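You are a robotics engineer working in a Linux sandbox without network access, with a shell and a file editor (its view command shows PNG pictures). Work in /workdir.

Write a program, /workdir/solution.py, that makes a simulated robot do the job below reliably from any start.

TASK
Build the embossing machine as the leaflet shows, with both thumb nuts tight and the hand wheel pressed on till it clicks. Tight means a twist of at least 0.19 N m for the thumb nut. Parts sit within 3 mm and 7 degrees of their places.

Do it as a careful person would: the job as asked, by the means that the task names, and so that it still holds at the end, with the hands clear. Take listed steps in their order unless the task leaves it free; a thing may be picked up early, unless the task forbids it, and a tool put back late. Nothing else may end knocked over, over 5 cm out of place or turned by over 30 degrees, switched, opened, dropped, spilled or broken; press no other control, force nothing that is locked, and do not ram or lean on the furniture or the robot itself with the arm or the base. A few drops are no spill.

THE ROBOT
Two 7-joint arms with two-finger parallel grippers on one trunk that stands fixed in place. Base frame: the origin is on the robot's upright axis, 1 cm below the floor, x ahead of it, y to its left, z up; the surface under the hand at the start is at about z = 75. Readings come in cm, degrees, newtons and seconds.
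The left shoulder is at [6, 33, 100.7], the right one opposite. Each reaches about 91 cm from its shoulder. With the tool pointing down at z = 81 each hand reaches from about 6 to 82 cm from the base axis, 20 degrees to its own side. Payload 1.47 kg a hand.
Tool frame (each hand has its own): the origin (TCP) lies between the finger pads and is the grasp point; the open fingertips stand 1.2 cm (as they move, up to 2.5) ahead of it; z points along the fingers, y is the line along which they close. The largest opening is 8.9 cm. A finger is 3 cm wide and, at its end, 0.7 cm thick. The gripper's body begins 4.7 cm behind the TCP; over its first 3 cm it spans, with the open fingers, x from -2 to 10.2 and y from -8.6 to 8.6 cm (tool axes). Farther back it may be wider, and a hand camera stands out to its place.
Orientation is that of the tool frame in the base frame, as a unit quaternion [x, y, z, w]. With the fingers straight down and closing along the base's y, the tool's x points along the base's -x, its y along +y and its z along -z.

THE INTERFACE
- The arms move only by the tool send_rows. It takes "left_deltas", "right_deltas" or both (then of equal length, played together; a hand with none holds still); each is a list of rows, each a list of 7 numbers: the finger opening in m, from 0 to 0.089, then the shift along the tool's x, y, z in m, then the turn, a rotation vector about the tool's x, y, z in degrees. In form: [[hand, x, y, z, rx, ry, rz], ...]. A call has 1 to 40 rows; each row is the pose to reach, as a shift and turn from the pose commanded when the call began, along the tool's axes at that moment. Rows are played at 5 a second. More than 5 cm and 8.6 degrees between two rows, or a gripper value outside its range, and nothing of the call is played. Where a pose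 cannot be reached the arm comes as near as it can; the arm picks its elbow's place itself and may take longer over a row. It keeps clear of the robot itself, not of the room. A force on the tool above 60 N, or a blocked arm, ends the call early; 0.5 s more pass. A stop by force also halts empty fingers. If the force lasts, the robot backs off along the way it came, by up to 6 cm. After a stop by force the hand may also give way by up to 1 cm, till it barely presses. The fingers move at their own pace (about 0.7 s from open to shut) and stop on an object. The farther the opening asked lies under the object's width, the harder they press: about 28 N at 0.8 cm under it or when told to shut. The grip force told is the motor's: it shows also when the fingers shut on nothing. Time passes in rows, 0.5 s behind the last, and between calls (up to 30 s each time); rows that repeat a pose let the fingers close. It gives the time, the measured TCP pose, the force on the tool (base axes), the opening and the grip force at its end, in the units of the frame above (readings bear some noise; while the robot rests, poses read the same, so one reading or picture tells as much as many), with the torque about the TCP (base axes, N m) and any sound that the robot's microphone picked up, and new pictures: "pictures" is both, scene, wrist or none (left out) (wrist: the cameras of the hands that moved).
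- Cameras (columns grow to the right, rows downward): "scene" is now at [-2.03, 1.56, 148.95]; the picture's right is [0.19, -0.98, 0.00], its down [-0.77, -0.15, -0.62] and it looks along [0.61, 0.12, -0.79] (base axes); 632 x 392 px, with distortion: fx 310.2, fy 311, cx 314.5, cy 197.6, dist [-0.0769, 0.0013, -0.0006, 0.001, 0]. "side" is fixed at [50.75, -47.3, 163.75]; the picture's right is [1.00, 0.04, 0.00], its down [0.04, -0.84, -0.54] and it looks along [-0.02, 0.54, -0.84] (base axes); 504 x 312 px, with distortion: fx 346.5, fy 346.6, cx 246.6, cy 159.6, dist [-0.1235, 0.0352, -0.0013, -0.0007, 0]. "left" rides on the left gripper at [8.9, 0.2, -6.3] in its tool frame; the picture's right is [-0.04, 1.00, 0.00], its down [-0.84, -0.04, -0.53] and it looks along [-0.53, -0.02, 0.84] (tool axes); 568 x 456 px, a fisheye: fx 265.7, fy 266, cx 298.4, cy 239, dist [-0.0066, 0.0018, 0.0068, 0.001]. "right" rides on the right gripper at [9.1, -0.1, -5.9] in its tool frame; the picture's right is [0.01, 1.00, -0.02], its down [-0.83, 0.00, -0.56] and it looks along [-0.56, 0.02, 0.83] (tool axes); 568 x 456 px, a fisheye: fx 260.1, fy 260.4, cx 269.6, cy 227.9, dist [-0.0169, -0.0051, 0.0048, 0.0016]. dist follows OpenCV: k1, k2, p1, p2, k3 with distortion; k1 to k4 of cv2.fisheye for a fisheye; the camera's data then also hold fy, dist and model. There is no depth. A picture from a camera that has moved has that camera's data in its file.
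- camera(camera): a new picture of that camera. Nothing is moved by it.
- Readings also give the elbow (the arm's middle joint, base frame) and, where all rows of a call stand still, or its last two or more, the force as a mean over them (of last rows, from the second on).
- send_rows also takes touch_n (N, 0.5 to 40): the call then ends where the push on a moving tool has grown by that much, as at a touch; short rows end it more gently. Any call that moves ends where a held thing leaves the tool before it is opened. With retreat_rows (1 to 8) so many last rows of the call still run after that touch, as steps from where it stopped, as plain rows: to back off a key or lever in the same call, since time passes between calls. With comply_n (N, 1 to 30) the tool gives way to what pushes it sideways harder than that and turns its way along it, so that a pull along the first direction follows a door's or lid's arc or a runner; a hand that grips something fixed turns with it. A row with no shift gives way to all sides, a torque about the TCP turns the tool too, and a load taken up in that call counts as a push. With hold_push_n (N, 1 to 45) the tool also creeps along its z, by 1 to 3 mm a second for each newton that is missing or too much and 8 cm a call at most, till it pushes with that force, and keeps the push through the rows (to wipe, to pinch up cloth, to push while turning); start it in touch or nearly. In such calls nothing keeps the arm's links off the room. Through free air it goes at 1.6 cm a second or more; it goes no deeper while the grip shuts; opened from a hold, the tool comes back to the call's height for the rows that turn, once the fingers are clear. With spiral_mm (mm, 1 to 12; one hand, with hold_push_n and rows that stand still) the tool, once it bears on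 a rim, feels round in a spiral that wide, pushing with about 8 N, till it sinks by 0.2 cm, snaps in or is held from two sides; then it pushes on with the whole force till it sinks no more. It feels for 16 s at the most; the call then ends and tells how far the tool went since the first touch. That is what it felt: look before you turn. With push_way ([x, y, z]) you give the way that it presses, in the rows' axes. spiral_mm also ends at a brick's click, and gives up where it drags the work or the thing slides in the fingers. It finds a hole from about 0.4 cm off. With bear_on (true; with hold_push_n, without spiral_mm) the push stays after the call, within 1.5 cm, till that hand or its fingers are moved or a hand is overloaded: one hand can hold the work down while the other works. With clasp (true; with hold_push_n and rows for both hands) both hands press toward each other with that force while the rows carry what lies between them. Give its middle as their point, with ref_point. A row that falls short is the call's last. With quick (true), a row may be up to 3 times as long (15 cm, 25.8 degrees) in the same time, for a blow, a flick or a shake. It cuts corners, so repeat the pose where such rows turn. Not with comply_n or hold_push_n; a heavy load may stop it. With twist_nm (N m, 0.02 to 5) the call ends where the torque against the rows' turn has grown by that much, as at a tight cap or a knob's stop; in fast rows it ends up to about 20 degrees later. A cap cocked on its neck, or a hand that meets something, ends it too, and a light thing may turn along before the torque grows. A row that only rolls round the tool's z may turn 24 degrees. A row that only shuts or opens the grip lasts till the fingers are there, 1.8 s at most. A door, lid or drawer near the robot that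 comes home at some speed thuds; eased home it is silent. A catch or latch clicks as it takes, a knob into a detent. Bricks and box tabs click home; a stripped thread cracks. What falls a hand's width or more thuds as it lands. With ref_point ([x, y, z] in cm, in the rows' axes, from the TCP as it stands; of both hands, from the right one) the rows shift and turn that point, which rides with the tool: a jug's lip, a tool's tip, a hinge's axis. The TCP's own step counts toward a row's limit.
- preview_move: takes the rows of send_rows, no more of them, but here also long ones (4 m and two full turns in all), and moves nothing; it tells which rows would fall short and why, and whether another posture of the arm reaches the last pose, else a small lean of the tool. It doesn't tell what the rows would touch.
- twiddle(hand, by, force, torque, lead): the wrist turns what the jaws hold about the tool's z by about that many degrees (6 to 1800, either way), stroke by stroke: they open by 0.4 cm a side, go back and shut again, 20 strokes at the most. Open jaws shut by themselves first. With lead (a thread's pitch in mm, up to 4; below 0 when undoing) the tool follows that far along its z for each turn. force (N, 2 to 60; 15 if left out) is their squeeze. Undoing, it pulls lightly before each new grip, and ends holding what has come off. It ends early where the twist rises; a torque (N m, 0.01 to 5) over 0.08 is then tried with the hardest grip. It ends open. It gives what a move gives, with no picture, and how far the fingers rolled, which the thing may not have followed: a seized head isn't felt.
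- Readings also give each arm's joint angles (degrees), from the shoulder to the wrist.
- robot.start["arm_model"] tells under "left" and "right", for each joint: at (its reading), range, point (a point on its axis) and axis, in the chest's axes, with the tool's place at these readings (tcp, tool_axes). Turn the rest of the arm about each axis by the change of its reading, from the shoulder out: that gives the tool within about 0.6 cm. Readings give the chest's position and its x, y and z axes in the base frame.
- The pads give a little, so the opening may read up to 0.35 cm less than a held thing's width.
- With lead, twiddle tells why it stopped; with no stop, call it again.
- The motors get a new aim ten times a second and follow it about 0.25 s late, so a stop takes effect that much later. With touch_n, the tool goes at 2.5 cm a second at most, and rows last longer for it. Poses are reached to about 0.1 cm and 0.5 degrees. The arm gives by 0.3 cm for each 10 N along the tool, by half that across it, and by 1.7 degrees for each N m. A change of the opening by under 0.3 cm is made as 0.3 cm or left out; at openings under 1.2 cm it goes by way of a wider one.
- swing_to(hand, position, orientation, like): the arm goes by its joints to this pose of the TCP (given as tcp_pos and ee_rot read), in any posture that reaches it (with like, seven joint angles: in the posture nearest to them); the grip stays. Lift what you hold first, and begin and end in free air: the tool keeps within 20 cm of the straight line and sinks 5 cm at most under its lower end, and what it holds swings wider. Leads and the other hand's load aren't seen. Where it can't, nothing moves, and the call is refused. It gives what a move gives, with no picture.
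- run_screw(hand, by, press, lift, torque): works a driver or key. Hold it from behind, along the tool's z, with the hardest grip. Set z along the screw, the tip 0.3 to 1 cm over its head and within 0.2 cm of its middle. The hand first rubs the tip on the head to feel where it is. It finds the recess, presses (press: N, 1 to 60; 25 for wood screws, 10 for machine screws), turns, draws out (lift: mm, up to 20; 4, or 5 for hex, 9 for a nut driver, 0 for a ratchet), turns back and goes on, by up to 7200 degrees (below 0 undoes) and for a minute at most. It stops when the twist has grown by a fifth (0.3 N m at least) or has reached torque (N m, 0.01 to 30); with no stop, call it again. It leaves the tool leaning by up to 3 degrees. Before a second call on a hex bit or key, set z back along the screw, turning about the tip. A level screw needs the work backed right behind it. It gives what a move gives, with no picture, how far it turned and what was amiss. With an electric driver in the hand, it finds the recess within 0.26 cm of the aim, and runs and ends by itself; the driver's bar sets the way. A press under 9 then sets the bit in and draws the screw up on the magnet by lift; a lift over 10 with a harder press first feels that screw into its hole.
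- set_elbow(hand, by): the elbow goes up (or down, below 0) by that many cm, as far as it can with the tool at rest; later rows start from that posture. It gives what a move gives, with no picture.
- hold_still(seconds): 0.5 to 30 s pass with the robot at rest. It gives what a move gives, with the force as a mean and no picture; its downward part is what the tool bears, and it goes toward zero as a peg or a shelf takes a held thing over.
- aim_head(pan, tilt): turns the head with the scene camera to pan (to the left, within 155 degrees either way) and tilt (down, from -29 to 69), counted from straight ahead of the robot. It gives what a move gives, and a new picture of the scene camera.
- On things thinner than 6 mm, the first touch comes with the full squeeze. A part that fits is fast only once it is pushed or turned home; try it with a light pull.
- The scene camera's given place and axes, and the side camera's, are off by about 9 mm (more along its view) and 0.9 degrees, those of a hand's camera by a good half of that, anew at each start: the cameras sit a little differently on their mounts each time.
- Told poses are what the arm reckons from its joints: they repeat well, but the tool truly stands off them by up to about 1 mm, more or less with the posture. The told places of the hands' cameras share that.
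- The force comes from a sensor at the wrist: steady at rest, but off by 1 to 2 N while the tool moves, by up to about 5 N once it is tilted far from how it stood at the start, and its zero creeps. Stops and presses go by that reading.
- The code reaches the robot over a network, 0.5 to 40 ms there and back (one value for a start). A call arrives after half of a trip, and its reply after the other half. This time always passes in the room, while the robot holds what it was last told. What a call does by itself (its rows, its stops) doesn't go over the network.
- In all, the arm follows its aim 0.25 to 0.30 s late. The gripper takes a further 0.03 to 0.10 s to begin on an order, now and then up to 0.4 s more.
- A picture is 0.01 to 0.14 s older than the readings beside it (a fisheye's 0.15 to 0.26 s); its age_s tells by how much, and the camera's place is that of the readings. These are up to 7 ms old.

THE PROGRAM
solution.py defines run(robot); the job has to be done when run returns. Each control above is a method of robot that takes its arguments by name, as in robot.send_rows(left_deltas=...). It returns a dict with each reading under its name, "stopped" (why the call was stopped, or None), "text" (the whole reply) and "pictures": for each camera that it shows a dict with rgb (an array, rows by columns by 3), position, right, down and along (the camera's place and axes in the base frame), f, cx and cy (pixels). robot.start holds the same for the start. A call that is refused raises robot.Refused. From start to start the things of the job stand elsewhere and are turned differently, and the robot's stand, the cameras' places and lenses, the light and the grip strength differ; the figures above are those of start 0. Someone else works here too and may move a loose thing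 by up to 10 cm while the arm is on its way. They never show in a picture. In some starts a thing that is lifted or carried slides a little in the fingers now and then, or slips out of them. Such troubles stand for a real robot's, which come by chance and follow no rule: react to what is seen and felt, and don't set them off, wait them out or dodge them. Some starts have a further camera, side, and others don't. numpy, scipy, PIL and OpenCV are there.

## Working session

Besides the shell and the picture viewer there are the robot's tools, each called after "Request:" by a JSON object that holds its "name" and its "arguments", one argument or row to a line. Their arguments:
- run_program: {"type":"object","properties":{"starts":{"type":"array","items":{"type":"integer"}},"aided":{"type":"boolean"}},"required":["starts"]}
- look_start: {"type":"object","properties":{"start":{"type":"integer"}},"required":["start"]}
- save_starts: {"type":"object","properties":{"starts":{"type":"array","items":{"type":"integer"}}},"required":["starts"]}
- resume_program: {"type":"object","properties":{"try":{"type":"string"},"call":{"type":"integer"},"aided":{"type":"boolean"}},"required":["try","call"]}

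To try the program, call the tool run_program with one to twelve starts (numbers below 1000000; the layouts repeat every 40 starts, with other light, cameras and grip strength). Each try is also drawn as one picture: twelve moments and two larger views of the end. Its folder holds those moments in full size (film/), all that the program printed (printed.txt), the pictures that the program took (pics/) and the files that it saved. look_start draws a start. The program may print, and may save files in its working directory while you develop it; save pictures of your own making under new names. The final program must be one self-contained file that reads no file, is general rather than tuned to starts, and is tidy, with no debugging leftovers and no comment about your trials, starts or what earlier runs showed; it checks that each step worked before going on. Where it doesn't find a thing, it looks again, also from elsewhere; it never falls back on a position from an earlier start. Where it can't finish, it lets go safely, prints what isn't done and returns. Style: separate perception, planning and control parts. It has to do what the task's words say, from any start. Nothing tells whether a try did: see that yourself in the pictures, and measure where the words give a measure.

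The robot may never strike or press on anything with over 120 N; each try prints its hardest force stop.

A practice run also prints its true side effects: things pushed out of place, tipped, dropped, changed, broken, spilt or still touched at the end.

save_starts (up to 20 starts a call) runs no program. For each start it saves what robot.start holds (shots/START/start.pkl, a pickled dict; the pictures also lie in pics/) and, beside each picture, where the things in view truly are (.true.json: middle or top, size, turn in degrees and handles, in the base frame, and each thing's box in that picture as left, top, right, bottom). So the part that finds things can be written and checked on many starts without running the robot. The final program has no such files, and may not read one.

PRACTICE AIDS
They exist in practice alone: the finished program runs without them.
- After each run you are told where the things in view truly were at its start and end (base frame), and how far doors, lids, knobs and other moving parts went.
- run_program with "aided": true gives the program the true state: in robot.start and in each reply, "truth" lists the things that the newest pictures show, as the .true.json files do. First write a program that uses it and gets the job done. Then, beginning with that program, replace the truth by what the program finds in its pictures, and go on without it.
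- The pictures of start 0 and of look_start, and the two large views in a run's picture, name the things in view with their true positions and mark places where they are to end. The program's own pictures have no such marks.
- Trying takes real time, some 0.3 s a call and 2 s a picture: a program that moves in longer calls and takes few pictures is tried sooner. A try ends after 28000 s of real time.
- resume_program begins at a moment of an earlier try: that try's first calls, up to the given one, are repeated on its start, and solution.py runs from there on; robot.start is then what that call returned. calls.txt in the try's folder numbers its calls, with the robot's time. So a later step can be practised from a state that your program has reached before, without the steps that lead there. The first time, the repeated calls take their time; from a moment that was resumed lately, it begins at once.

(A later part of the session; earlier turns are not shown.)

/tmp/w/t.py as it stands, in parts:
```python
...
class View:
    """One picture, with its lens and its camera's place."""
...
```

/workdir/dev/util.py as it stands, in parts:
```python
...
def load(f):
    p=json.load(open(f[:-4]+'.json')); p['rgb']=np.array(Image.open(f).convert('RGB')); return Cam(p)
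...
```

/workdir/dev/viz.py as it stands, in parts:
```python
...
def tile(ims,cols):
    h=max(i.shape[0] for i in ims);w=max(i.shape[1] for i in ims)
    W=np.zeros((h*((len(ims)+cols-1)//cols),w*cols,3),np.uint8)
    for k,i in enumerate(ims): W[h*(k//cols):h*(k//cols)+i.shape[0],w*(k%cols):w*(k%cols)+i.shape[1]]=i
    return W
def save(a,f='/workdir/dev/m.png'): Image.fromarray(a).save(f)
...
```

Request:
{"name": "run_program", "arguments": {
  "starts": [1,15],
  "aided": true
}}

```text
start 1: the program ran to its end; ended at 93 s after 39 calls; force stops 0; side effects: none; picture: runs/010_start1/film.png
truly, at the start (base frame, cm): long roller middle [62.3, 38.9, 76.5], turned -1.0 degrees; short roller middle [68.4, 39.5, 76.5], turned -1.0 degrees; top bridge middle [77.5, 30.9, 75.9], turned 67.0 degrees; bearing block middle [66.1, -6.3, 75.5], turned -49.0 degrees; bearing block middle [67.0, -12.9, 75.5], turned 29.0 degrees; bearing block middle [65.7, -16.2, 75.5], turned 151.0 degrees; bearing block middle [68.6, -20.0, 75.5], turned -23.0 degrees; feed platform middle [81.3, -9.9, 76.4], turned 70.0 degrees; feed platform middle [77.9, -19.2, 76.4], turned -26.0 degrees; thumb nut middle [70.1, -16.8, 75.3], turned -66.0 degrees; thumb nut middle [84.3, -16.4, 75.3], turned -97.0 degrees; hand wheel middle [72.0, -10.1, 77.6], turned 91.0 degrees; roller board middle [69.4, 39.2, 75.1], turned -91.0 degrees; embosser frame middle [71.1, 9.0, 79.5], turned -118.0 degrees
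truly, at the end (base frame, cm): long roller middle [62.3, 38.9, 76.5], turned -1.0 degrees; short roller middle [68.4, 39.5, 76.5], turned -1.0 degrees; top bridge middle [77.5, 30.9, 75.9], turned 67.0 degrees; bearing block middle [66.1, -6.3, 75.5], turned -49.0 degrees; bearing block middle [67.0, -12.9, 75.5], turned 29.0 degrees; bearing block middle [65.7, -16.2, 75.5], turned 151.0 degrees; bearing block middle [68.6, -20.0, 75.5], turned -23.0 degrees; feed platform middle [81.3, -9.9, 76.4], turned 70.0 degrees; feed platform middle [77.9, -19.2, 76.4], turned -26.0 degrees; thumb nut middle [70.1, -16.8, 75.3], turned -66.0 degrees; thumb nut middle [84.3, -16.4, 75.3], turned -97.0 degrees; hand wheel middle [72.0, -10.1, 77.6], turned 91.0 degrees
['long roller', 'short roller', 'top bridge', 'bearing block', 'feed platform', 'thumb nut', 'hand wheel', 'roller board', 'embosser frame']

start 15: the program ran to its end; ended at 82 s after 35 calls; force stops 0; side effects: none; picture: runs/010_start15/film.png
truly, at the start (base frame, cm): long roller middle [71.1, 8.0, 77.3], turned -39.0 degrees; short roller middle [76.3, 4.8, 77.3], turned -39.0 degrees; top bridge middle [82.7, -1.8, 77.3], turned 44.0 degrees; bearing block middle [54.6, -44.6, 76.3], turned -105.0 degrees; bearing block middle [57.8, -37.7, 75.7], turned 101.0 degrees; bearing block middle [74.5, -53.7, 75.7], turned -20.0 degrees; bearing block middle [62.2, -54.8, 76.3], turned -56.0 degrees; feed platform middle [69.3, -48.3, 77.2], turned -58.0 degrees; feed platform middle [68.6, -59.3, 77.2], turned 73.0 degrees; thumb nut middle [57.8, -54.5, 76.1], turned 21.0 degrees; thumb nut middle [54.6, -58.4, 76.1], turned 79.0 degrees; hand wheel middle [61.4, -46.0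, 78.5], turned 76.0 degrees; fittings board middle [63.3, -51.9, 77.2], turned -104.0 degrees; embosser frame middle [69.8, -20.5, 80.4], turned -52.0 degrees; roller board middle [77.0, 3.9, 75.9], turned -129.0 degrees
truly, at the end (base frame, cm): long roller middle [71.1, 8.0, 77.3], turned -39.0 degrees; short roller middle [76.3, 4.8, 77.3], turned -39.0 degrees; top bridge middle [82.7, -1.8, 77.3], turned 44.0 degrees; bearing block middle [54.6, -44.6, 76.3], turned -105.0 degrees; bearing block middle [57.8, -37.7, 75.7], turned 101.0 degrees; bearing block middle [74.5, -53.7, 75.7], turned -20.0 degrees; bearing block middle [62.2, -54.8, 76.3], turned -56.0 degrees; feed platform middle [69.3, -48.3, 77.2], turned -58.0 degrees; feed platform middle [68.6, -59.3, 77.2], turned 73.0 degrees; thumb nut middle [57.8, -54.5, 76.1], turned 21.0 degrees; thumb nut middle [54.6, -58.4, 76.1], turned 79.0 degrees; hand wheel middle [61.4, -46.0, 78.5], turned 76.0 degrees; fittings board middle [63.3, -51.9, 77.2], turned -104.0 degrees
['long roller', 'short roller', 'top bridge', 'bearing block', 'feed platform', 'thumb nut', 'hand wheel', 'fittings board', 'embosser frame', 'roller board']
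```

```bash
cd /workdir && cut -c1-250 runs/010_start15/log.txt && cat >> dev/viz.py <<'EOF'

def records(run):
    out=[]
    with open(f'/workdir/runs/{run}/views.pkl','rb') as f:
        while True:
            try: out.append(pickle.load(f))
            except EOFError: break
    return out
def mkview(r,err='rec'):
    p=dict(r['picture']); p['rgb']=cv2.imdecode(p['rgb'],1)
    v=View(p,r['tool'],r['opening'],r['err'] if isinstance(err,str) else err); v.tag=r['tag']; return v
def raw(r):
    im=cv2.imdecode(r['picture']['rgb'],1)
    return np.ascontiguousarray(im[::-1,::-1]) if r['tool'] is not None else im
EOF
cat > dev/go.sh <<'EOF'
#!/bin/bash
# dev/go.sh script [args]: run a dev script on top of src
cd /workdir; s=$1; shift; t=/tmp/go_$$.py
cat src/[a-h]_*.py dev/viz.py $s > $t; python $t "$@"; r=$?; cp $t /tmp/go_last.py; rm $t; exit $r
EOF
chmod +x dev/go.sh; cat > dev/show.py <<'EOF'
R=records(sys.argv[1]); idx=eval(sys.argv[2]) if len(sys.argv)>2 else range(len(R)); cols=int(sys.argv[3]) if len(sys.argv)>3 else 4; k=float(sys.argv[4]) if len(sys.argv)>4 else .75
ims=[]
for i in idx:
    im=cv2.resize(raw(R[i]),None,fx=k,fy=k,interpolation=cv2.INTER_AREA if k<1 else cv2.INTER_CUBIC); cv2.putText(im,str(i),(5,20),0,.7,(0,255,0),2); ims.append(im)
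save(tile(ims,cols))
EOF
dev/go.sh dev/show.py 010_start15
```

```text
>> park [ -19.09  -40.73    0.    139.63   -0.     81.11 -120.01] 0.0
#1 t=5.5 send_rows left n=24 {} p=[31.89, 41.95, 103.99] F=[-0.2, 0.3, 0.0] M=[-0.05, -0.03, 0.0] w=8.88/0.1 q=[-3, -42, -11, 140, -8, 82, -111] 
>> park [-19.09 -40.64   0.   139.57   0.    81.07 120.  ] 0.0
#2 t=7.6 send_rows right n=8 {} p=[31.97, -41.99, 104.0] F=[-0.2, 0.0, -0.2] M=[0.0, -0.03, -0.01] w=8.88/0.0 q=[-46, -44, 19, 139, 13, 83, 105] 
#3 t=8.9 swing_to right n=0 {} p=[32.0, -41.97, 103.95] F=[-0.2, 0.0, 0.1] M=[0.01, -0.03, -0.01] w=8.88/0.0 q=[-18, -41, 0, 140, 0, 81, 120] 
#4 t=10.0 aim_head right n=0 {'pan': -15.0, 'tilt': 47.0} p=[32.0, -41.96, 103.99] F=[-0.2, 0.1, -0.1] M=[-0.01, -0.03, -0.01] w=8.88/0.0 q=[-19, -41, 0, 140, 0, 81, 120] 
#5 t=17.4 send_rows left n=34 {} p=[68.42, -9.92, 92.48] F=[0.6, 0.6, -0.2] M=[-0.05, 0.1, -0.06] w=8.88/0.1 q=[27, 41, 9, 78, -4, 32, -94] 
>> plan [ 34.12  40.46   0.    77.92   5.54  31.88 -99.78] fk [ 0.05  0.05  0.04 -0.01  0.    0.03] miss [-0.14 -0.04  0.04 -0.08  0.21 -0.27] 0.02 0.02
#6 t=None camera left n=0 {'camera': 'left'} view 3 ['taken']
#7 t=23.2 send_rows left n=26 {} p=[68.39, -12.09, 96.46] F=[0.3, 0.6, -0.4] M=[-0.05, 0.05, -0.04] w=4.04/0.1 q=[49, 43, -21, 69, 24, 41, 43] 
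#8 t=24.3 swing_to left n=0 {} p=[68.32, -12.1, 96.4] F=[0.4, 0.5, 0.0] M=[-0.02, 0.1, -0.04] w=4.04/0.0 q=[36, 41, 0, 70, 4, 39, 53] 
>> plan [35.42 41.49  0.   69.71  3.62 38.95 53.23] fk [ 0.1  -0.05 -0.03  0.06  0.11 -0.02] miss [-0.05 -0.02 -0.02  0.04 -0.07  0.09] 0.03 0.02
#9 t=None camera left n=0 {'camera': 'left'} view 4 ['taken']
#10 t=26.6 send_rows left n=8 {} p=[62.31, -15.81, 94.16] F=[-0.1, 0.2, -0.1] M=[0.0, 0.02, 0.0] w=8.88/0.1 q=[47, 37, -8, 82, 7, 32, 87] 
>> plan [41.05 36.59  0.   81.69 -1.02 31.73 91.79] fk [ 0.01 -0.04  0.05 -0.04  0.03  0.02] miss [ 0.05  0.1  -0.   -0.07  0.07 -0.08] 0.03 0.01
#11 t=None camera left n=0 {'camera': 'left'} view 5 ['taken']
#12 t=30.4 send_rows left n=16 {} p=[72.5, 5.33, 90.74] F=[-0.2, 0.7, 0.2] M=[-0.08, 0.0, -0.02] w=8.88/0.0 q=[27, 43, -7, 70, 6, 52, 58] 
>> plan [22.61 42.7   0.   69.96 -0.39 52.35 61.36] fk [ 0.04 -0.04  0.03 -0.01  0.05 -0.04] miss [-0.08  0.01  0.    0.    0.    0.14] 0.02 0.02
#13 t=None camera left n=0 {'camera': 'left'} view 6 ['taken']
#14 t=34.2 send_rows left n=16 {} p=[76.6, 3.37, 89.36] F=[0.1, 0.6, -0.1] M=[-0.06, 0.03, -0.02] w=8.88/0.1 q=[20, 59, 8, 45, -8, 62, -26] 
>> plan [ 22.93  58.51   0.    44.65  -0.45  61.85 -28.35] fk [ 0.07  0.04 -0.06  0.08  0.08  0.04] miss [-0.07 -0.06  0.04 -0.08  0.02 -0.04] 0.02 0.01
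#15 t=None camera left n=0 {'camera': 'left'} view 7 ['taken']
#16 t=38.4 send_rows left n=17 {} p=[74.95, 7.31, 91.11] F=[0.0, 0.2, 0.0] M=[-0.01, 0.02, 0.0] w=8.88/0.1 q=[7, 49, 23, 62, -21, 58, -112] 
#17 t=39.6 swing_to left n=0 {} p=[75.0, 7.4, 91.2] F=[0.1, -0.2, -0.1] M=[0.03, 0.03, 0.0] w=8.88/0.0 q=[20, 47, 0, 62, 1, 56, -122] 
>> plan [  20.29   46.8     0.     62.32    0.36   55.89 -121.31] fk [-0.02 -0.01 -0.04 -0.04 -0.04  0.  ] miss [-0.03 -0.   -0.04  0.28  0.22  0.09] 0.03 0.01
#18 t=None camera left n=0 {'camera': 'left'} view 8 ['taken']
>> park [ -19.09  -40.73    0.    139.63   -0.     81.11 -120.01] 0.0
#19 t=46.2 send_rows left n=30 {} p=[31.89, 41.74, 104.16] F=[0.1, -0.1, 0.0] M=[0.01, 0.01, 0.0] w=8.88/0.1 q=[-3, -42, -11, 140, -8, 82, -111] 
#20 t=51.4 send_rows right n=23 {} p=[69.0, -23.05, 91.36] F=[0.1, -0.2, -0.1] M=[0.04, 0.01, -0.02] w=8.88/0.0 q=[1, 36, 12, 75, -7, 69, 122] 
>> plan [  9.02  35.87   0.    75.58   0.01  68.55 117.92] fk [ 0.01  0.04  0.05 -0.01 -0.03  0.06] miss [ 0.01 -0.07 -0.   -0.09 -0.07  0.03] 0.02 0.01
#21 t=None camera right n=0 {'camera': 'right'} view 9 ['taken']
#22 t=55.4 send_rows right n=17 {} p=[72.28, -21.38, 91.41] F=[0.0, 0.0, -0.1] M=[0.0, 0.0, 0.01] w=4.04/0.0 q=[-3, 48, 24, 59, -18, 76, 37] 
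#23 t=56.6 swing_to right n=0 {} p=[72.36, -21.42, 91.33] F=[-0.2, -0.1, 0.1] M=[0.01, -0.03, 0.0] w=4.04/0.1 q=[10, 46, 0, 59, 0, 75, 29] 
>> plan [ 9.96 45.71  0.   59.24  0.01 75.05 28.87] fk [-0.05 -0.    0.06  0.01 -0.04  0.05] miss [ 0.06  0.04  0.03  0.11 -0.02 -0.05] 0.02 0.01
#24 t=None camera right n=0 {'camera': 'right'} view 10 ['taken']
#25 t=60.5 send_rows right n=16 {} p=[70.59, -17.92, 91.39] F=[0.0, -0.2, 0.0] M=[0.05, 0.01, 0.0] w=8.88/0.0 q=[4, 43, 15, 64, -11, 73, -52] 
#26 t=61.5 swing_to right n=0 {} p=[70.68, -17.96, 91.38] F=[-0.1, 0.0, -0.2] M=[0.02, -0.02, 0.0] w=8.88/0.2 q=[12, 43, 1, 64, -1, 73, -58] 
>> plan [ 13.08  42.78   0.    64.19   0.01  73.03 -58.02] fk [-0.03  0.03  0.02  0.06  0.    0.18] miss [ 0.03  0.01 -0.02  0.09  0.07  0.03] 0.03 0.01
#27 t=None camera right n=0 {'camera': 'right'} view 11 ['taken']
#28 t=67.1 send_rows right n=25 {} p=[62.11, -52.94, 91.55] F=[-0.1, -0.2, -0.2] M=[0.04, -0.01, 0.0] w=8.88/0.2 q=[-13, 27, -8, 90, 4, 63, -64] 
>> plan [-19.56  26.67   0.    89.76   0.01  63.57 -61.33] fk [-0.03  0.01  0.03 -0.05  0.01  0.05] miss [ 0.   -0.02 -0.02 -0.15  0.07 -0.1 ] 0.02 0.02
#29 t=None camera right n=0 {'camera': 'right'} view 12 ['taken']
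#30 t=73.2 send_rows right n=27 {} p=[63.82, -50.42, 91.51] F=[-0.2, 0.0, -0.2] M=[0.01, -0.02, 0.0] w=8.88/0.1 q=[9, 32, -33, 87, 19, 66, 80] 
#31 t=74.5 swing_to right n=0 {} p=[63.81, -50.35, 91.58] F=[-0.3, 0.0, -0.2] M=[0.01, -0.04, 0.0] w=8.88/0.1 q=[-16, 28, -1, 87, 0, 64, 91] 
>> plan [-16.74  28.34   0.    87.2    0.01  64.46  91.5 ] fk [ 0.04 -0.04 -0.05  0.12  0.05 -0.02] miss [-0.05  0.   -0.05  0.09  0.07  0.03] 0.02 0.02
#32 t=None camera right n=0 {'camera': 'right'} view 13 ['taken']
#33 t=77.4 send_rows right n=11 {} p=[64.84, -51.65, 91.46] F=[0.1, -0.1, -0.2] M=[0.02, 0.04, -0.01] w=8.88/0.1 q=[-9, 32, -12, 83, 7, 66, 146] 
>> plan [-17.51  31.23   0.    82.7    0.01  66.07 150.72] fk [ 0.08 -0.05  0.02  0.04  0.03  0.1 ] miss [ 0.02 -0.07  0.07  0.01 -0.11 -0.2 ] 0.03 0.01
#34 t=None camera right n=0 {'camera': 'right'} view 14 ['taken']
>> park [-19.09 -40.64   0.   139.57   0.    81.07 120.  ] 0.0
#35 t=82.0 send_rows right n=20 {} p=[32.02, -41.94, 104.07] F=[0.2, -0.2, 0.1] M=[0.05, 0.03, 0.0] w=8.88/0.1 q=[-9, -41, -8, 139, -5, 82, 126] 
```

View /workdir/dev/m.png

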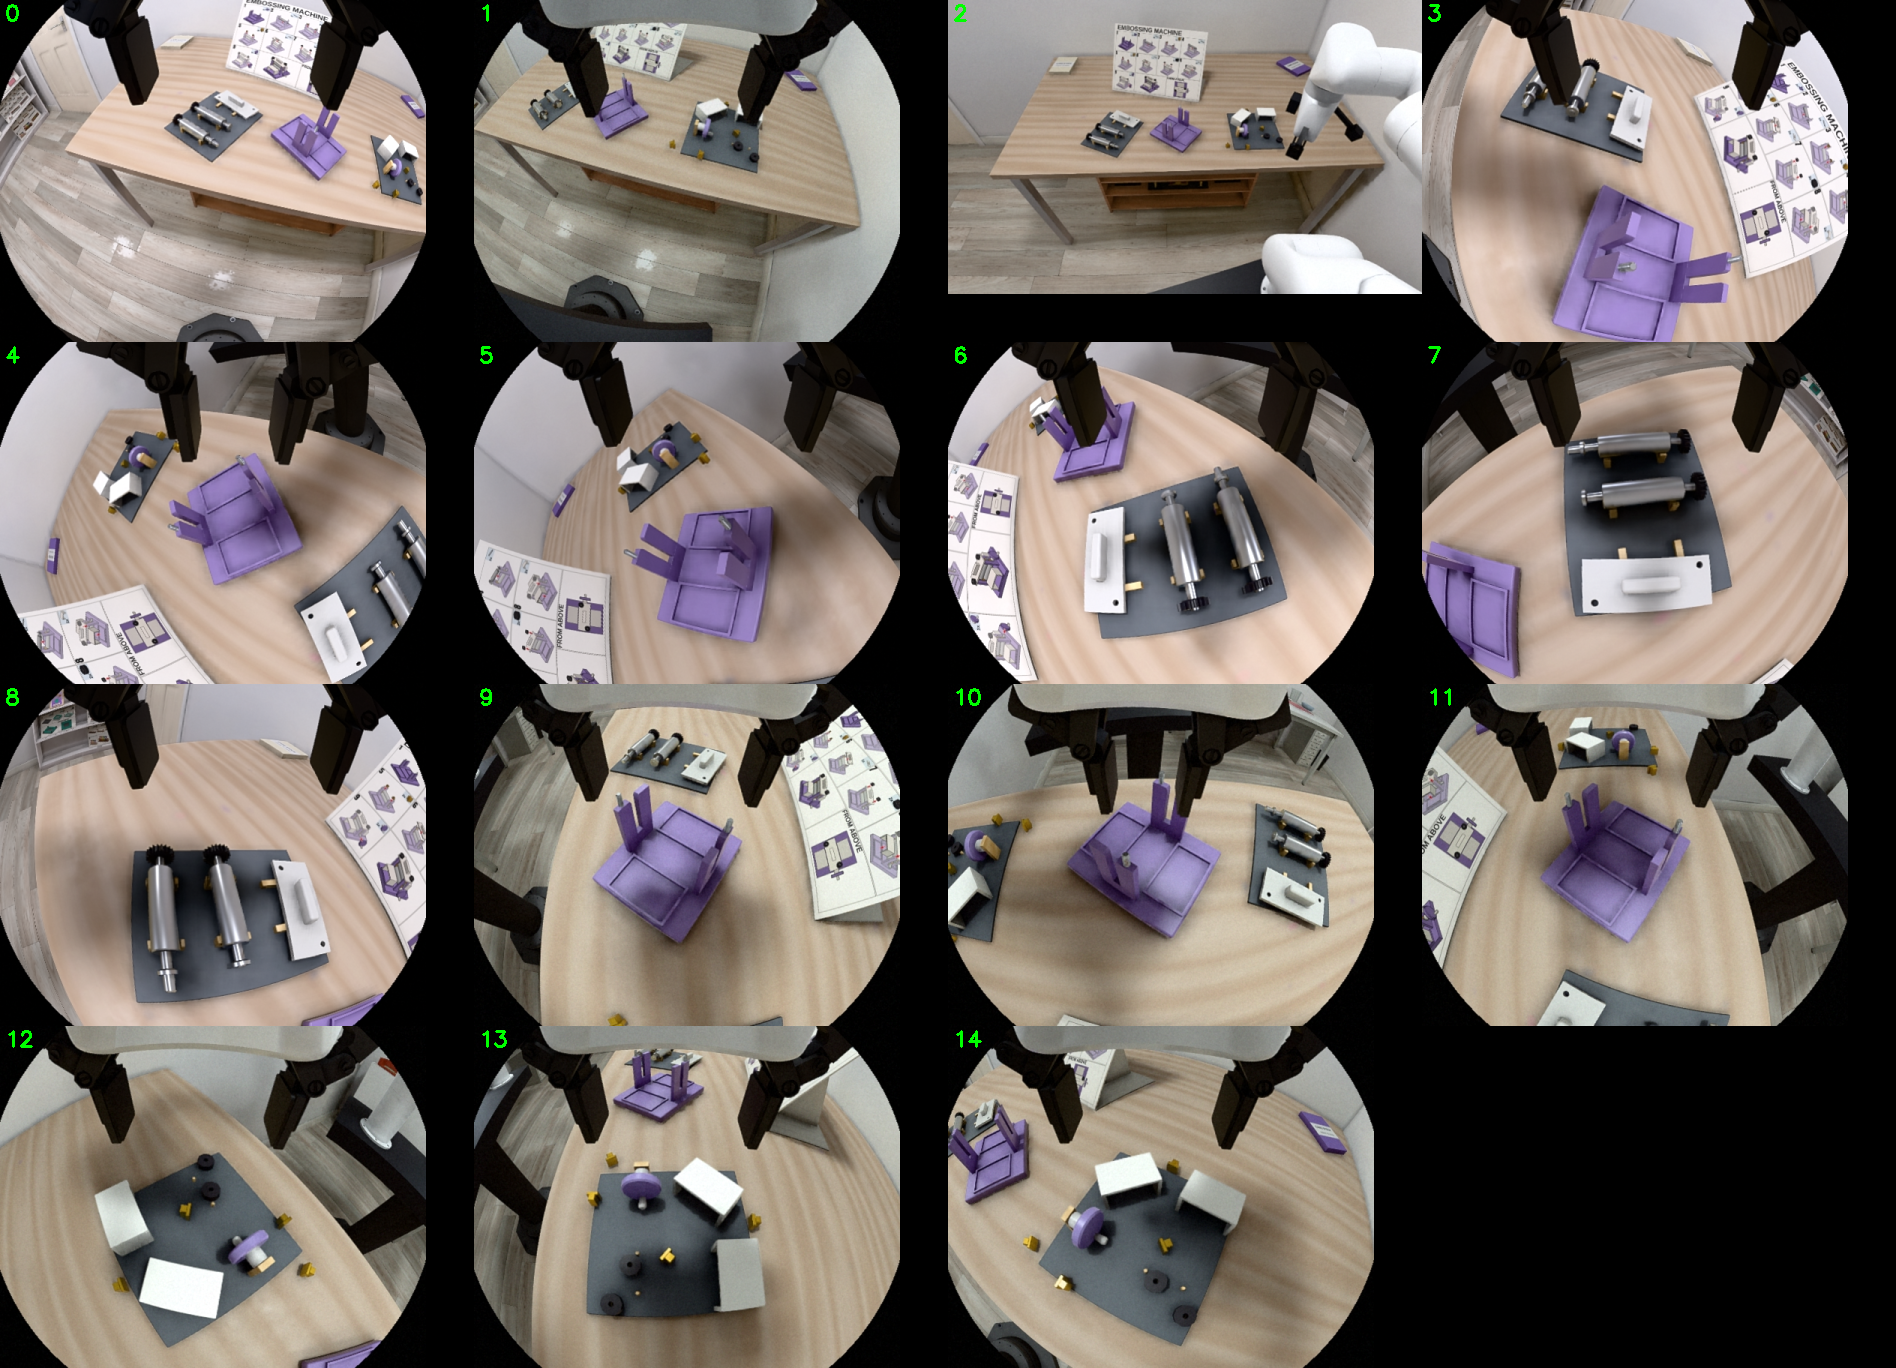

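Request:
{"name": "run_program", "arguments": {
  "starts": [0,2,3,4,5,7,10,11,12,13,14,17],
  "aided": true
}}

```text
start 0: the program ran to its end; ended at 84 s after 36 calls; force stops 0; side effects: none; picture: runs/011_start0/film.png
truly, at the start (base frame, cm): long roller middle [42.2, 40.1, 77.6], turned 3.0 degrees; short roller middle [48.6, 41.1, 77.6], turned 3.0 degrees; top bridge middle [58.4, 42.2, 77.6], turned -129.0 degrees; bearing block middle [50.4, -4.0, 76.5], turned 172.0 degrees; bearing block middle [46.9, -12.7, 76.5], turned 24.0 degrees; bearing block middle [55.3, -19.9, 76.5], turned -116.0 degrees; bearing block middle [46.0, -18.9, 76.5], turned 107.0 degrees; feed platform middle [62.5, -10.6, 77.5], turned 122.0 degrees; feed platform middle [62.5, -22.6, 77.5], turned -104.0 degrees; thumb nut middle [50.6, -13.7, 76.3], turned -143.0 degrees; thumb nut middle [50.3, -23.6, 76.3], turned -153.0 degrees; hand wheel middle [54.0, -9.0, 78.8], turned 77.0 degrees; roller board middle [49.8, 40.9, 76.1], turned -87.0 degrees; embosser frame middle [62.7, 18.7, 80.8], turned -130.0 degrees; fittings board middle [56.1, -15.1, 77.5], turned -103.0 degrees
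truly, at the end (base frame, cm): long roller middle [42.2, 40.1, 77.6], turned 3.0 degrees; short roller middle [48.6, 41.1, 77.6], turned 3.0 degrees; top bridge middle [58.4, 42.2, 77.6], turned -129.0 degrees; bearing block middle [50.4, -4.0, 76.5], turned 172.0 degrees; bearing block middle [46.9, -12.7, 76.5], turned 24.0 degrees; bearing block middle [55.3, -19.9, 76.5], turned -116.0 degrees; bearing block middle [46.0, -18.9, 76.5], turned 107.0 degrees; feed platform middle [62.5, -10.6, 77.5], turned 122.0 degrees; feed platform middle [62.5, -22.6, 77.5], turned -104.0 degrees; thumb nut middle [50.6, -13.7, 76.3], turned -143.0 degrees; thumb nut middle [50.3, -23.6, 76.3], turned -153.0 degrees; hand wheel middle [54.0, -9.0, 78.8], turned 77.0 degrees; roller board middle [49.8, 40.9, 76.1], turned -87.0 degrees
['long roller', 'short roller', 'top bridge', 'bearing block', 'feed platform', 'thumb nut', 'hand wheel', 'roller board', 'embosser frame', 'fittings board']

start 2: the program ran to its end; ended at 90 s after 40 calls; force stops 0; side effects: none; picture: runs/011_start2/film.png
truly, at the start (base frame, cm): long roller middle [54.4, 11.5, 77.1], turned 165.0 degrees; short roller middle [61.0, 10.5, 77.1], turned 165.0 degrees; top bridge middle [68.3, 1.4, 76.6], turned 74.0 degrees; bearing block middle [49.3, -32.6, 76.0], turned -147.0 degrees; bearing block middle [42.5, -33.0, 76.0], turned -79.0 degrees; bearing block middle [52.1, -50.3, 76.0], turned -118.0 degrees; bearing block middle [47.6, -51.1, 76.0], turned -87.0 degrees; feed platform middle [57.3, -37.4, 77.0], turned -90.0 degrees; feed platform middle [58.7, -49.3, 77.0], turned 82.0 degrees; thumb nut middle [53.0, -45.8, 75.7], turned 130.0 degrees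; thumb nut middle [44.9, -48.6, 75.7], turned -13.0 degrees; hand wheel middle [48.1, -37.2, 78.3], turned 86.0 degrees; embosser frame middle [56.6, -12.8, 80.3], turned -122.0 degrees; fittings board middle [51.2, -43.0, 77.0], turned -94.0 degrees; roller board middle [61.8, 10.0, 75.5], turned -105.0 degrees; embosser leaflet middle [85.8, -16.0, 87.6], turned -109.0 degrees
truly, at the end (base frame, cm): long roller middle [54.4, 11.5, 77.1], turned 165.0 degrees; short roller middle [61.0, 10.5, 77.1], turned 165.0 degrees; top bridge middle [68.3, 1.4, 76.6], turned 74.0 degrees; bearing block middle [49.3, -32.6, 76.0], turned -147.0 degrees; bearing block middle [42.5, -33.0, 76.0], turned -79.0 degrees; bearing block middle [52.1, -50.3, 76.0], turned -118.0 degrees; bearing block middle [47.6, -51.1, 76.0], turned -87.0 degrees; feed platform middle [57.3, -37.4, 77.0], turned -90.0 degrees; feed platform middle [58.7, -49.3, 77.0], turned 82.0 degrees; thumb nut middle [53.0, -45.8, 75.7], turned 130.0 degrees; thumb nut middle [44.9, -48.6, 75.7], turned -13.0 degrees; hand wheel middle [48.1, -37.2, 78.3], turned 86.0 degrees; fittings board middle [51.2, -43.0, 77.0], turned -94.0 degrees
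['long roller', 'short roller', 'top bridge', 'bearing block', 'feed platform', 'thumb nut', 'hand wheel', 'embosser frame', 'fittings board', 'roller board', 'embosser leaflet']

start 3: the program ran to its end; ended at 97 s after 39 calls; force stops 0; side effects: none; picture: runs/011_start3/film.png
truly, at the start (base frame, cm): long roller middle [57.2, 30.5, 77.2], turned -176.0 degrees; short roller middle [64.1, 31.8, 77.2], turned -176.0 degrees; top bridge middle [71.3, 30.7, 77.2], turned -89.0 degrees; bearing block middle [59.2, -12.1, 76.0], turned -14.0 degrees; bearing block middle [60.8, -19.4, 76.0], turned 62.0 degrees; bearing block middle [62.0, -25.8, 76.0], turned -121.0 degrees; bearing block middle [56.3, -28.9, 76.0], turned -123.0 degrees; feed platform middle [75.6, -16.8, 77.1], turned 170.0 degrees; feed platform middle [79.0, -27.9, 77.1], turned -65.0 degrees; thumb nut middle [70.1, -25.0, 75.7], turned 144.0 degrees; thumb nut middle [65.5, -30.9, 75.7], turned 176.0 degrees; hand wheel middle [65.5, -15.9, 78.5], turned 81.0 degrees; fittings board middle [68.3, -22.4, 77.1], turned -99.0 degrees; roller board middle [65.1, 31.5, 75.5], turned -86.0 degrees; embosser frame middle [73.3, 7.0, 80.7], turned -104.0 degrees
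truly, at the end (base frame, cm): long roller middle [57.2, 30.5, 77.2], turned -176.0 degrees; short roller middle [64.1, 31.8, 77.2], turned -176.0 degrees; top bridge middle [71.3, 30.7, 77.2], turned -89.0 degrees; bearing block middle [59.2, -12.1, 76.0], turned -14.0 degrees; bearing block middle [60.8, -19.4, 76.0], turned 62.0 degrees; bearing block middle [62.0, -25.8, 76.0], turned -121.0 degrees; bearing block middle [56.3, -28.9, 76.0], turned -123.0 degrees; feed platform middle [75.6, -16.8, 77.1], turned 170.0 degrees; feed platform middle [79.0, -27.9, 77.1], turned -65.0 degrees; thumb nut middle [70.1, -25.0, 75.7], turned 144.0 degrees; thumb nut middle [65.5, -30.9, 75.7], turned 176.0 degrees; hand wheel middle [65.5, -15.9, 78.5], turned 81.0 degrees
['long roller', 'short roller', 'top bridge', 'bearing block', 'feed platform', 'thumb nut', 'hand wheel', 'fittings board', 'roller board', 'embosser frame']

start 4: the program ran to its end; ended at 84 s after 37 calls; force stops 0; side effects: none; picture: runs/011_start4/film.png
truly, at the start (base frame, cm): long roller middle [51.7, 30.6, 77.5], turned 177.0 degrees; short roller middle [58.5, 31.0, 77.5], turned 177.0 degrees; top bridge middle [67.0, 31.3, 77.4], turned -109.0 degrees; bearing block middle [47.9, -17.0, 76.3], turned 64.0 degrees; bearing block middle [60.4, -23.2, 76.3], turned 26.0 degrees; bearing block middle [52.3, -31.8, 76.3], turned -157.0 degrees; bearing block middle [59.3, -28.7, 76.3], turned 174.0 degrees; feed platform middle [61.8, -14.8, 77.1], turned 114.0 degrees; feed platform middle [67.9, -26.6, 77.4], turned -38.0 degrees; thumb nut middle [55.3, -25.8, 76.1], turned 175.0 degrees; thumb nut middle [56.5, -32.0, 76.1], turned -175.0 degrees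; hand wheel middle [52.9, -20.0, 78.7], turned 100.0 degrees; fittings board middle [57.5, -24.9, 77.4], turned -80.0 degrees; embosser frame middle [56.6, 3.5, 80.8], turned -43.0 degrees; roller board middle [59.4, 30.7, 75.9], turned -93.0 degrees
truly, at the end (base frame, cm): long roller middle [51.7, 30.6, 77.5], turned 177.0 degrees; short roller middle [58.5, 31.0, 77.5], turned 177.0 degrees; top bridge middle [67.0, 31.3, 77.4], turned -109.0 degrees; bearing block middle [47.9, -17.0, 76.3], turned 64.0 degrees; bearing block middle [60.4, -23.2, 76.3], turned 26.0 degrees; bearing block middle [52.3, -31.8, 76.3], turned -157.0 degrees; bearing block middle [59.3, -28.7, 76.3], turned 174.0 degrees; feed platform middle [61.8, -14.8, 77.1], turned 114.0 degrees; feed platform middle [67.9, -26.6, 77.4], turned -38.0 degrees; thumb nut middle [55.3, -25.8, 76.1], turned 175.0 degrees; thumb nut middle [56.5, -32.0, 76.1], turned -175.0 degrees; hand wheel middle [52.9, -20.0, 78.7], turned 100.0 degrees; roller board middle [59.4, 30.7, 75.9], turned -93.0 degrees; fittings board middle [57.5, -24.9, 77.4], turned -80.0 degrees
['long roller', 'short roller', 'top bridge', 'bearing block', 'feed platform', 'thumb nut', 'hand wheel', 'fittings board', 'embosser frame', 'roller board']

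start 5: the program ran to its end; ended at 90 s after 38 calls; force stops 0; side effects: none; picture: runs/011_start5/film.png
truly, at the start (base frame, cm): long roller middle [42.8, 43.2, 76.8], turned -1.0 degrees; short roller middle [49.0, 43.9, 76.8], turned -1.0 degrees; top bridge middle [58.5, 37.4, 76.3], turned -104.0 degrees; bearing block middle [55.9, -2.2, 75.7], turned 54.0 degrees; bearing block middle [51.4, -9.8, 75.1], turned -17.0 degrees; bearing block middle [55.5, -9.3, 75.7], turned 159.0 degrees; bearing block middle [56.2, -14.3, 75.7], turned 91.0 degrees; feed platform middle [72.1, -2.3, 76.7], turned -88.0 degrees; feed platform middle [76.7, -17.5, 76.4], turned -63.0 degrees; thumb nut middle [66.7, -9.3, 75.5], turned -77.0 degrees; thumb nut middle [63.3, -15.5, 75.5], turned -32.0 degrees; hand wheel middle [61.8, -3.1, 77.9], turned 87.0 degrees; embosser frame middle [54.9, 18.9, 79.8], turned -24.0 degrees; roller board middle [50.0, 43.6, 75.3], turned -91.0 degrees; fittings board middle [64.9, -8.4, 76.7], turned -93.0 degrees; embosser leaflet middle [84.6, 20.4, 87.5], turned -77.0 degrees
truly, at the end (base frame, cm): long roller middle [42.8, 43.2, 76.8], turned -1.0 degrees; short roller middle [49.0, 43.9, 76.8], turned -1.0 degrees; top bridge middle [58.5, 37.4, 76.3], turned -104.0 degrees; bearing block middle [55.9, -2.2, 75.7], turned 54.0 degrees; bearing block middle [51.4, -9.8, 75.1], turned -17.0 degrees; bearing block middle [55.5, -9.3, 75.7], turned 159.0 degrees; bearing block middle [56.2, -14.3, 75.7], turned 91.0 degrees; feed platform middle [72.1, -2.3, 76.7], turned -88.0 degrees; feed platform middle [76.7, -17.5, 76.4], turned -63.0 degrees; thumb nut middle [66.7, -9.3, 75.5], turned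 -77.0 degrees; thumb nut middle [63.3, -15.5, 75.5], turned -32.0 degrees; hand wheel middle [61.8, -3.1, 77.9], turned 87.0 degrees; roller board middle [50.0, 43.6, 75.3], turned -91.0 degrees; embosser frame middle [54.9, 18.9, 79.8], turned -24.0 degrees
['long roller', 'short roller', 'top bridge', 'bearing block', 'feed platform', 'thumb nut', 'hand wheel', 'embosser frame', 'roller board', 'fittings board', 'embosser leaflet']

start 7: the program ran to its end; ended at 79 s after 35 calls; force stops 0; side effects: none; picture: runs/011_start7/film.png
truly, at the start (base frame, cm): long roller middle [50.3, 41.3, 75.6], turned -30.0 degrees; short roller middle [56.1, 38.8, 75.6], turned -30.0 degrees; top bridge middle [58.1, 30.0, 75.1], turned 55.0 degrees; bearing block middle [48.8, -6.1, 74.0], turned -21.0 degrees; bearing block middle [58.6, -7.9, 74.5], turned 78.0 degrees; bearing block middle [52.9, -22.1, 74.5], turned -88.0 degrees; bearing block middle [58.0, -15.8, 74.5], turned 96.0 degrees; feed platform middle [62.8, -11.1, 75.5], turned -56.0 degrees; feed platform middle [69.1, -23.4, 75.2], turned 64.0 degrees; thumb nut middle [60.5, -21.6, 74.3], turned -18.0 degrees; thumb nut middle [56.7, -25.5, 74.3], turned 58.0 degrees; hand wheel middle [53.1, -12.1, 76.7], turned 109.0 degrees; embosser frame middle [54.4, 13.7, 78.6], turned -118.0 degrees; roller board middle [56.9, 38.0, 74.1], turned -120.0 degrees; fittings board middle [58.0, -16.0, 75.5], turned -71.0 degrees
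truly, at the end (base frame, cm): long roller middle [50.3, 41.3, 75.6], turned -30.0 degrees; short roller middle [56.1, 38.8, 75.6], turned -30.0 degrees; top bridge middle [58.1, 30.0, 75.1], turned 55.0 degrees; bearing block middle [48.8, -6.1, 74.0], turned -21.0 degrees; bearing block middle [58.6, -7.9, 74.5], turned 78.0 degrees; bearing block middle [52.9, -22.1, 74.5], turned -88.0 degrees; bearing block middle [58.0, -15.8, 74.5], turned 96.0 degrees; feed platform middle [62.8, -11.1, 75.5], turned -56.0 degrees; feed platform middle [69.1, -23.4, 75.2], turned 64.0 degrees; thumb nut middle [60.5, -21.6, 74.3], turned -18.0 degrees; thumb nut middle [56.7, -25.5, 74.3], turned 58.0 degrees; hand wheel middle [53.1, -12.1, 76.7], turned 109.0 degrees; roller board middle [56.9, 38.0, 74.1], turned -120.0 degrees
['long roller', 'short roller', 'top bridge', 'bearing block', 'feed platform', 'thumb nut', 'hand wheel', 'embosser frame', 'roller board', 'fittings board']

start 10: the program ran to its end; ended at 92 s after 38 calls; force stops 0; side effects: none; picture: runs/011_start10/film.png
truly, at the start (base frame, cm): long roller middle [60.3, 34.3, 77.0], turned 179.0 degrees; short roller middle [67.2, 35.0, 77.0], turned 179.0 degrees; top bridge middle [75.3, 36.3, 76.9], turned -96.0 degrees; bearing block middle [68.3, -8.1, 75.8], turned 141.0 degrees; bearing block middle [67.3, -17.9, 75.8], turned -64.0 degrees; bearing block middle [69.6, -22.1, 75.8], turned -150.0 degrees; bearing block middle [68.2, -26.6, 75.8], turned 130.0 degrees; feed platform middle [79.8, -9.4, 76.9], turned -70.0 degrees; feed platform middle [84.0, -21.0, 76.9], turned 42.0 degrees; thumb nut middle [74.3, -23.0, 75.6], turned -140.0 degrees;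 thumb nut middle [79.7, -17.2, 75.6], turned -120.0 degrees; hand wheel middle [72.9, -12.0, 78.2], turned 99.0 degrees
truly, at the end (base frame, cm): long roller middle [60.3, 34.3, 77.0], turned 179.0 degrees; short roller middle [67.2, 35.0, 77.0], turned 179.0 degrees; top bridge middle [75.3, 36.3, 76.9], turned -96.0 degrees; bearing block middle [68.3, -8.1, 75.8], turned 141.0 degrees; bearing block middle [67.3, -17.9, 75.8], turned -64.0 degrees; bearing block middle [69.6, -22.1, 75.8], turned -150.0 degrees; bearing block middle [68.2, -26.6, 75.8], turned 130.0 degrees; feed platform middle [79.8, -9.4, 76.9], turned -70.0 degrees; feed platform middle [84.0, -21.0, 76.9], turned 42.0 degrees; thumb nut middle [74.3, -23.0, 75.6], turned -140.0 degrees; thumb nut middle [79.7, -17.2, 75.6], turned -120.0 degrees; hand wheel middle [72.9, -12.0, 78.2], turned 99.0 degrees
['long roller', 'short roller', 'top bridge', 'bearing block', 'feed platform', 'thumb nut', 'hand wheel']

start 11: the program ran to its end; ended at 97 s after 38 calls; force stops 0; side effects: none; picture: runs/011_start11/film.png
truly, at the start (base frame, cm): long roller middle [65.6, 27.6, 76.1], turned 166.0 degrees; short roller middle [72.5, 26.7, 76.1], turned 166.0 degrees; top bridge middle [77.3, 21.1, 76.0], turned -99.0 degrees; bearing block middle [63.2, -18.2, 74.9], turned 69.0 degrees; bearing block middle [76.4, -22.9, 74.9], turned -156.0 degrees; bearing block middle [73.5, -28.7, 74.9], turned -132.0 degrees; bearing block middle [66.1, -31.8, 74.9], turned 0.0 degrees; feed platform middle [81.2, -16.6, 76.0], turned 77.0 degrees; feed platform middle [82.7, -29.7, 76.0], turned 101.0 degrees; thumb nut middle [71.6, -24.3, 74.7], turned 119.0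 degrees; thumb nut middle [70.5, -31.9, 74.7], turned -87.0 degrees; hand wheel middle [70.1, -18.1, 77.4], turned 95.0 degrees; embosser frame middle [71.5, 3.3, 79.5], turned -101.0 degrees; fittings board middle [74.3, -23.6, 76.0], turned -85.0 degrees; roller board middle [73.3, 26.2, 74.5], turned -104.0 degrees
truly, at the end (base frame, cm): long roller middle [65.6, 27.6, 76.1], turned 166.0 degrees; short roller middle [72.5, 26.7, 76.1], turned 166.0 degrees; top bridge middle [77.3, 21.1, 76.0], turned -99.0 degrees; bearing block middle [63.2, -18.2, 74.9], turned 69.0 degrees; bearing block middle [76.4, -22.9, 74.9], turned -156.0 degrees; bearing block middle [73.5, -28.7, 74.9], turned -132.0 degrees; bearing block middle [66.1, -31.8, 74.9], turned 0.0 degrees; feed platform middle [81.2, -16.6, 76.0], turned 77.0 degrees; feed platform middle [82.7, -29.7, 76.0], turned 101.0 degrees; thumb nut middle [71.6, -24.3, 74.7], turned 119.0 degrees; thumb nut middle [70.5, -31.9, 74.7], turned -87.0 degrees; hand wheel middle [70.1, -18.1, 77.4], turned 95.0 degrees
['long roller', 'short roller', 'top bridge', 'bearing block', 'feed platform', 'thumb nut', 'hand wheel', 'embosser frame', 'fittings board', 'roller board']

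start 12: the program ran to its end; ended at 88 s after 38 calls; force stops 0; side effects: none; picture: runs/011_start12/film.png
truly, at the start (base frame, cm): long roller middle [48.7, 33.2, 77.1], turned 6.0 degrees; short roller middle [55.1, 33.2, 77.0], turned -150.0 degrees; top bridge middle [61.6, 34.5, 77.1], turned 93.0 degrees; bearing block middle [50.7, -7.0, 75.5], turned 114.0 degrees; bearing block middle [64.2, -7.7, 76.1], turned -123.0 degrees; bearing block middle [59.2, -18.8, 76.1], turned -125.0 degrees; bearing block middle [69.0, -22.2, 76.1], turned 122.0 degrees; feed platform middle [70.6, -10.1, 77.0], turned 126.0 degrees; feed platform middle [77.8, -21.4, 77.0], turned -148.0 degrees; thumb nut middle [63.1, -19.3, 75.9], turned 11.0 degrees; thumb nut middle [61.9, -24.7, 75.9], turned 38.0 degrees; hand wheel middle [64.3, -12.1, 78.2], turned 101.0 degrees; roller board middle [55.8, 34.5, 75.7], turned -84.0 degrees; embosser frame middle [67.4, 10.1, 80.2], turned -99.0 degrees; fittings board middle [68.7, -16.5, 77.0], turned -77.0 degrees
truly, at the end (base frame, cm): long roller middle [48.7, 33.2, 77.1], turned 6.0 degrees; short roller middle [55.1, 33.2, 77.0], turned -150.0 degrees; top bridge middle [61.6, 34.5, 77.1], turned 93.0 degrees; bearing block middle [50.7, -7.0, 75.5], turned 114.0 degrees; bearing block middle [64.2, -7.7, 76.1], turned -123.0 degrees; bearing block middle [59.2, -18.8, 76.1], turned -125.0 degrees; bearing block middle [69.0, -22.2, 76.1], turned 122.0 degrees; feed platform middle [70.6, -10.1, 77.0], turned 126.0 degrees; feed platform middle [77.8, -21.4, 77.0], turned -148.0 degrees; thumb nut middle [63.1, -19.3, 75.9], turned 11.0 degrees; thumb nut middle [61.9, -24.7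, 75.9], turned 38.0 degrees; hand wheel middle [64.3, -12.1, 78.2], turned 101.0 degrees; roller board middle [55.8, 34.5, 75.7], turned -84.0 degrees
['long roller', 'short roller', 'top bridge', 'bearing block', 'feed platform', 'thumb nut', 'hand wheel', 'roller board', 'embosser frame', 'fittings board']

start 13: the program ran to its end; ended at 86 s after 36 calls; force stops 0; side effects: none; picture: runs/011_start13/film.png
truly, at the start (base frame, cm): long roller middle [61.7, 10.8, 77.4], turned -165.0 degrees; short roller middle [67.9, 13.3, 77.4], turned -165.0 degrees; top bridge middle [76.9, 15.3, 77.4], turned -53.0 degrees; bearing block middle [48.4, -30.1, 76.3], turned -107.0 degrees; bearing block middle [48.1, -36.9, 76.3], turned -160.0 degrees; bearing block middle [46.4, -43.1, 76.3], turned 172.0 degrees; bearing block middle [58.7, -42.5, 76.3], turned 34.0 degrees; feed platform middle [63.4, -34.8, 77.3], turned -56.0 degrees; feed platform middle [64.1, -46.3, 77.3], turned 85.0 degrees; thumb nut middle [53.7, -44.5, 76.0], turned -112.0 degrees; thumb nut middle [48.0, -46.9, 76.0], turned 120.0 degrees; hand wheel middle [54.3, -34.3, 78.6], turned 83.0 degrees; fittings board middle [57.2, -40.3, 77.3], turned -97.0 degrees; roller board middle [68.8, 13.3, 75.8], turned -75.0 degrees; embosser frame middle [71.8, -16.0, 80.7], turned -40.0 degrees
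truly, at the end (base frame, cm): long roller middle [61.7, 10.8, 77.4], turned -165.0 degrees; short roller middle [67.9, 13.3, 77.4], turned -165.0 degrees; top bridge middle [76.9, 15.3, 77.4], turned -53.0 degrees; bearing block middle [48.4, -30.1, 76.3], turned -107.0 degrees; bearing block middle [48.1, -36.9, 76.3], turned -160.0 degrees; bearing block middle [46.4, -43.1, 76.3], turned 172.0 degrees; bearing block middle [58.7, -42.5, 76.3], turned 34.0 degrees; feed platform middle [63.4, -34.8, 77.3], turned -56.0 degrees; feed platform middle [64.1, -46.3, 77.3], turned 85.0 degrees; thumb nut middle [53.7, -44.5, 76.0], turned -112.0 degrees; thumb nut middle [48.0, -46.9, 76.0], turned 120.0 degrees; hand wheel middle [54.3, -34.3, 78.6], turned 83.0 degrees; fittings board middle [57.2, -40.3, 77.3], turned -97.0 degrees
['long roller', 'short roller', 'top bridge', 'bearing block', 'feed platform', 'thumb nut', 'hand wheel', 'fittings board', 'roller board', 'embosser frame']

start 14: the program ran to its end; ended at 81 s after 35 calls; force stops 0; side effects: none; picture: runs/011_start14/film.png
truly, at the start (base frame, cm): long roller middle [49.0, 49.4, 77.0], turned 1.0 degrees; short roller middle [55.3, 50.2, 77.0], turned 1.0 degrees; top bridge middle [65.6, 52.3, 76.9], turned -125.0 degrees; bearing block middle [64.5, -6.6, 75.9], turned 57.0 degrees; bearing block middle [55.4, 3.3, 75.0], turned 16.0 degrees; bearing block middle [68.3, -9.7, 75.9], turned 102.0 degrees; bearing block middle [66.9, -12.8, 75.9], turned 0.0 degrees; feed platform middle [71.1, 3.1, 76.9], turned 99.0 degrees; feed platform middle [77.8, -2.7, 76.9], turned -127.0 degrees; thumb nut middle [70.0, -4.6, 75.7], turned -176.0 degrees; thumb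 nut middle [73.0, -8.2, 75.7], turned 134.0 degrees; hand wheel middle [64.2, 0.3, 78.1], turned 118.0 degrees; fittings board middle [69.6, -2.8, 76.9], turned -62.0 degrees; embosser frame middle [65.0, 22.3, 80.1], turned -52.0 degrees; roller board middle [56.4, 50.0, 75.5], turned -89.0 degrees
truly, at the end (base frame, cm): long roller middle [49.0, 49.4, 77.0], turned 1.0 degrees; short roller middle [55.3, 50.2, 77.0], turned 1.0 degrees; top bridge middle [65.6, 52.3, 76.9], turned -125.0 degrees; bearing block middle [64.5, -6.6, 75.9], turned 57.0 degrees; bearing block middle [55.4, 3.3, 75.0], turned 16.0 degrees; bearing block middle [68.3, -9.7, 75.9], turned 102.0 degrees; bearing block middle [66.9, -12.8, 75.9], turned 0.0 degrees; feed platform middle [71.1, 3.1, 76.9], turned 99.0 degrees; feed platform middle [77.8, -2.7, 76.9], turned -127.0 degrees; thumb nut middle [70.0, -4.6, 75.7], turned -176.0 degrees; thumb nut middle [73.0, -8.2, 75.7], turned 134.0 degrees; hand wheel middle [64.2, 0.3, 78.1], turned 118.0 degrees; roller board middle [56.4, 50.0, 75.5], turned -89.0 degrees
['long roller', 'short roller', 'top bridge', 'bearing block', 'feed platform', 'thumb nut', 'hand wheel', 'fittings board', 'embosser frame', 'roller board']

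start 17: the program ran to its end; ended at 90 s after 37 calls; force stops 0; side effects: none; picture: runs/011_start17/film.png
truly, at the start (base frame, cm): long roller middle [67.2, 17.3, 77.7], turned 161.0 degrees; short roller middle [74.1, 15.8, 77.7], turned 161.0 degrees; top bridge middle [81.2, 7.5, 77.5], turned -123.0 degrees; bearing block middle [57.8, -23.1, 76.5], turned 54.0 degrees; bearing block middle [56.9, -29.8, 76.5], turned 136.0 degrees; bearing block middle [52.1, -33.9, 76.5], turned 93.0 degrees; bearing block middle [50.4, -38.3, 76.5], turned 41.0 degrees; feed platform middle [70.1, -34.6, 77.6], turned -148.0 degrees; feed platform middle [68.3, -45.8, 77.6], turned 107.0 degrees; thumb nut middle [56.0, -37.4, 76.3], turned 97.0 degrees; thumb nut middle [57.8, -43.7, 76.3], turned -11.0 degrees; hand wheel middle [62.3, -29.2, 79.0], turned 64.0 degrees; fittings board middle [63.0, -36.2, 77.6], turned -116.0 degrees
truly, at the end (base frame, cm): long roller middle [67.2, 17.3, 77.7], turned 161.0 degrees; short roller middle [74.1, 15.8, 77.7], turned 161.0 degrees; top bridge middle [81.2, 7.5, 77.5], turned -123.0 degrees; bearing block middle [57.8, -23.1, 76.5], turned 54.0 degrees; bearing block middle [56.9, -29.8, 76.5], turned 136.0 degrees; bearing block middle [52.1, -33.9, 76.5], turned 93.0 degrees; bearing block middle [50.4, -38.3, 76.5], turned 41.0 degrees; feed platform middle [70.1, -34.6, 77.6], turned -148.0 degrees; feed platform middle [68.3, -45.8, 77.6], turned 107.0 degrees; thumb nut middle [56.0, -37.4, 76.3], turned 97.0 degrees; thumb nut middle [57.8, -43.7, 76.3], turned -11.0 degrees; hand wheel middle [62.3, -29.2, 79.0], turned 64.0 degrees; fittings board middle [63.0, -36.2,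 77.6], turned -116.0 degrees
['long roller', 'short roller', 'top bridge', 'bearing block', 'feed platform', 'thumb nut', 'hand wheel', 'fittings board']
```

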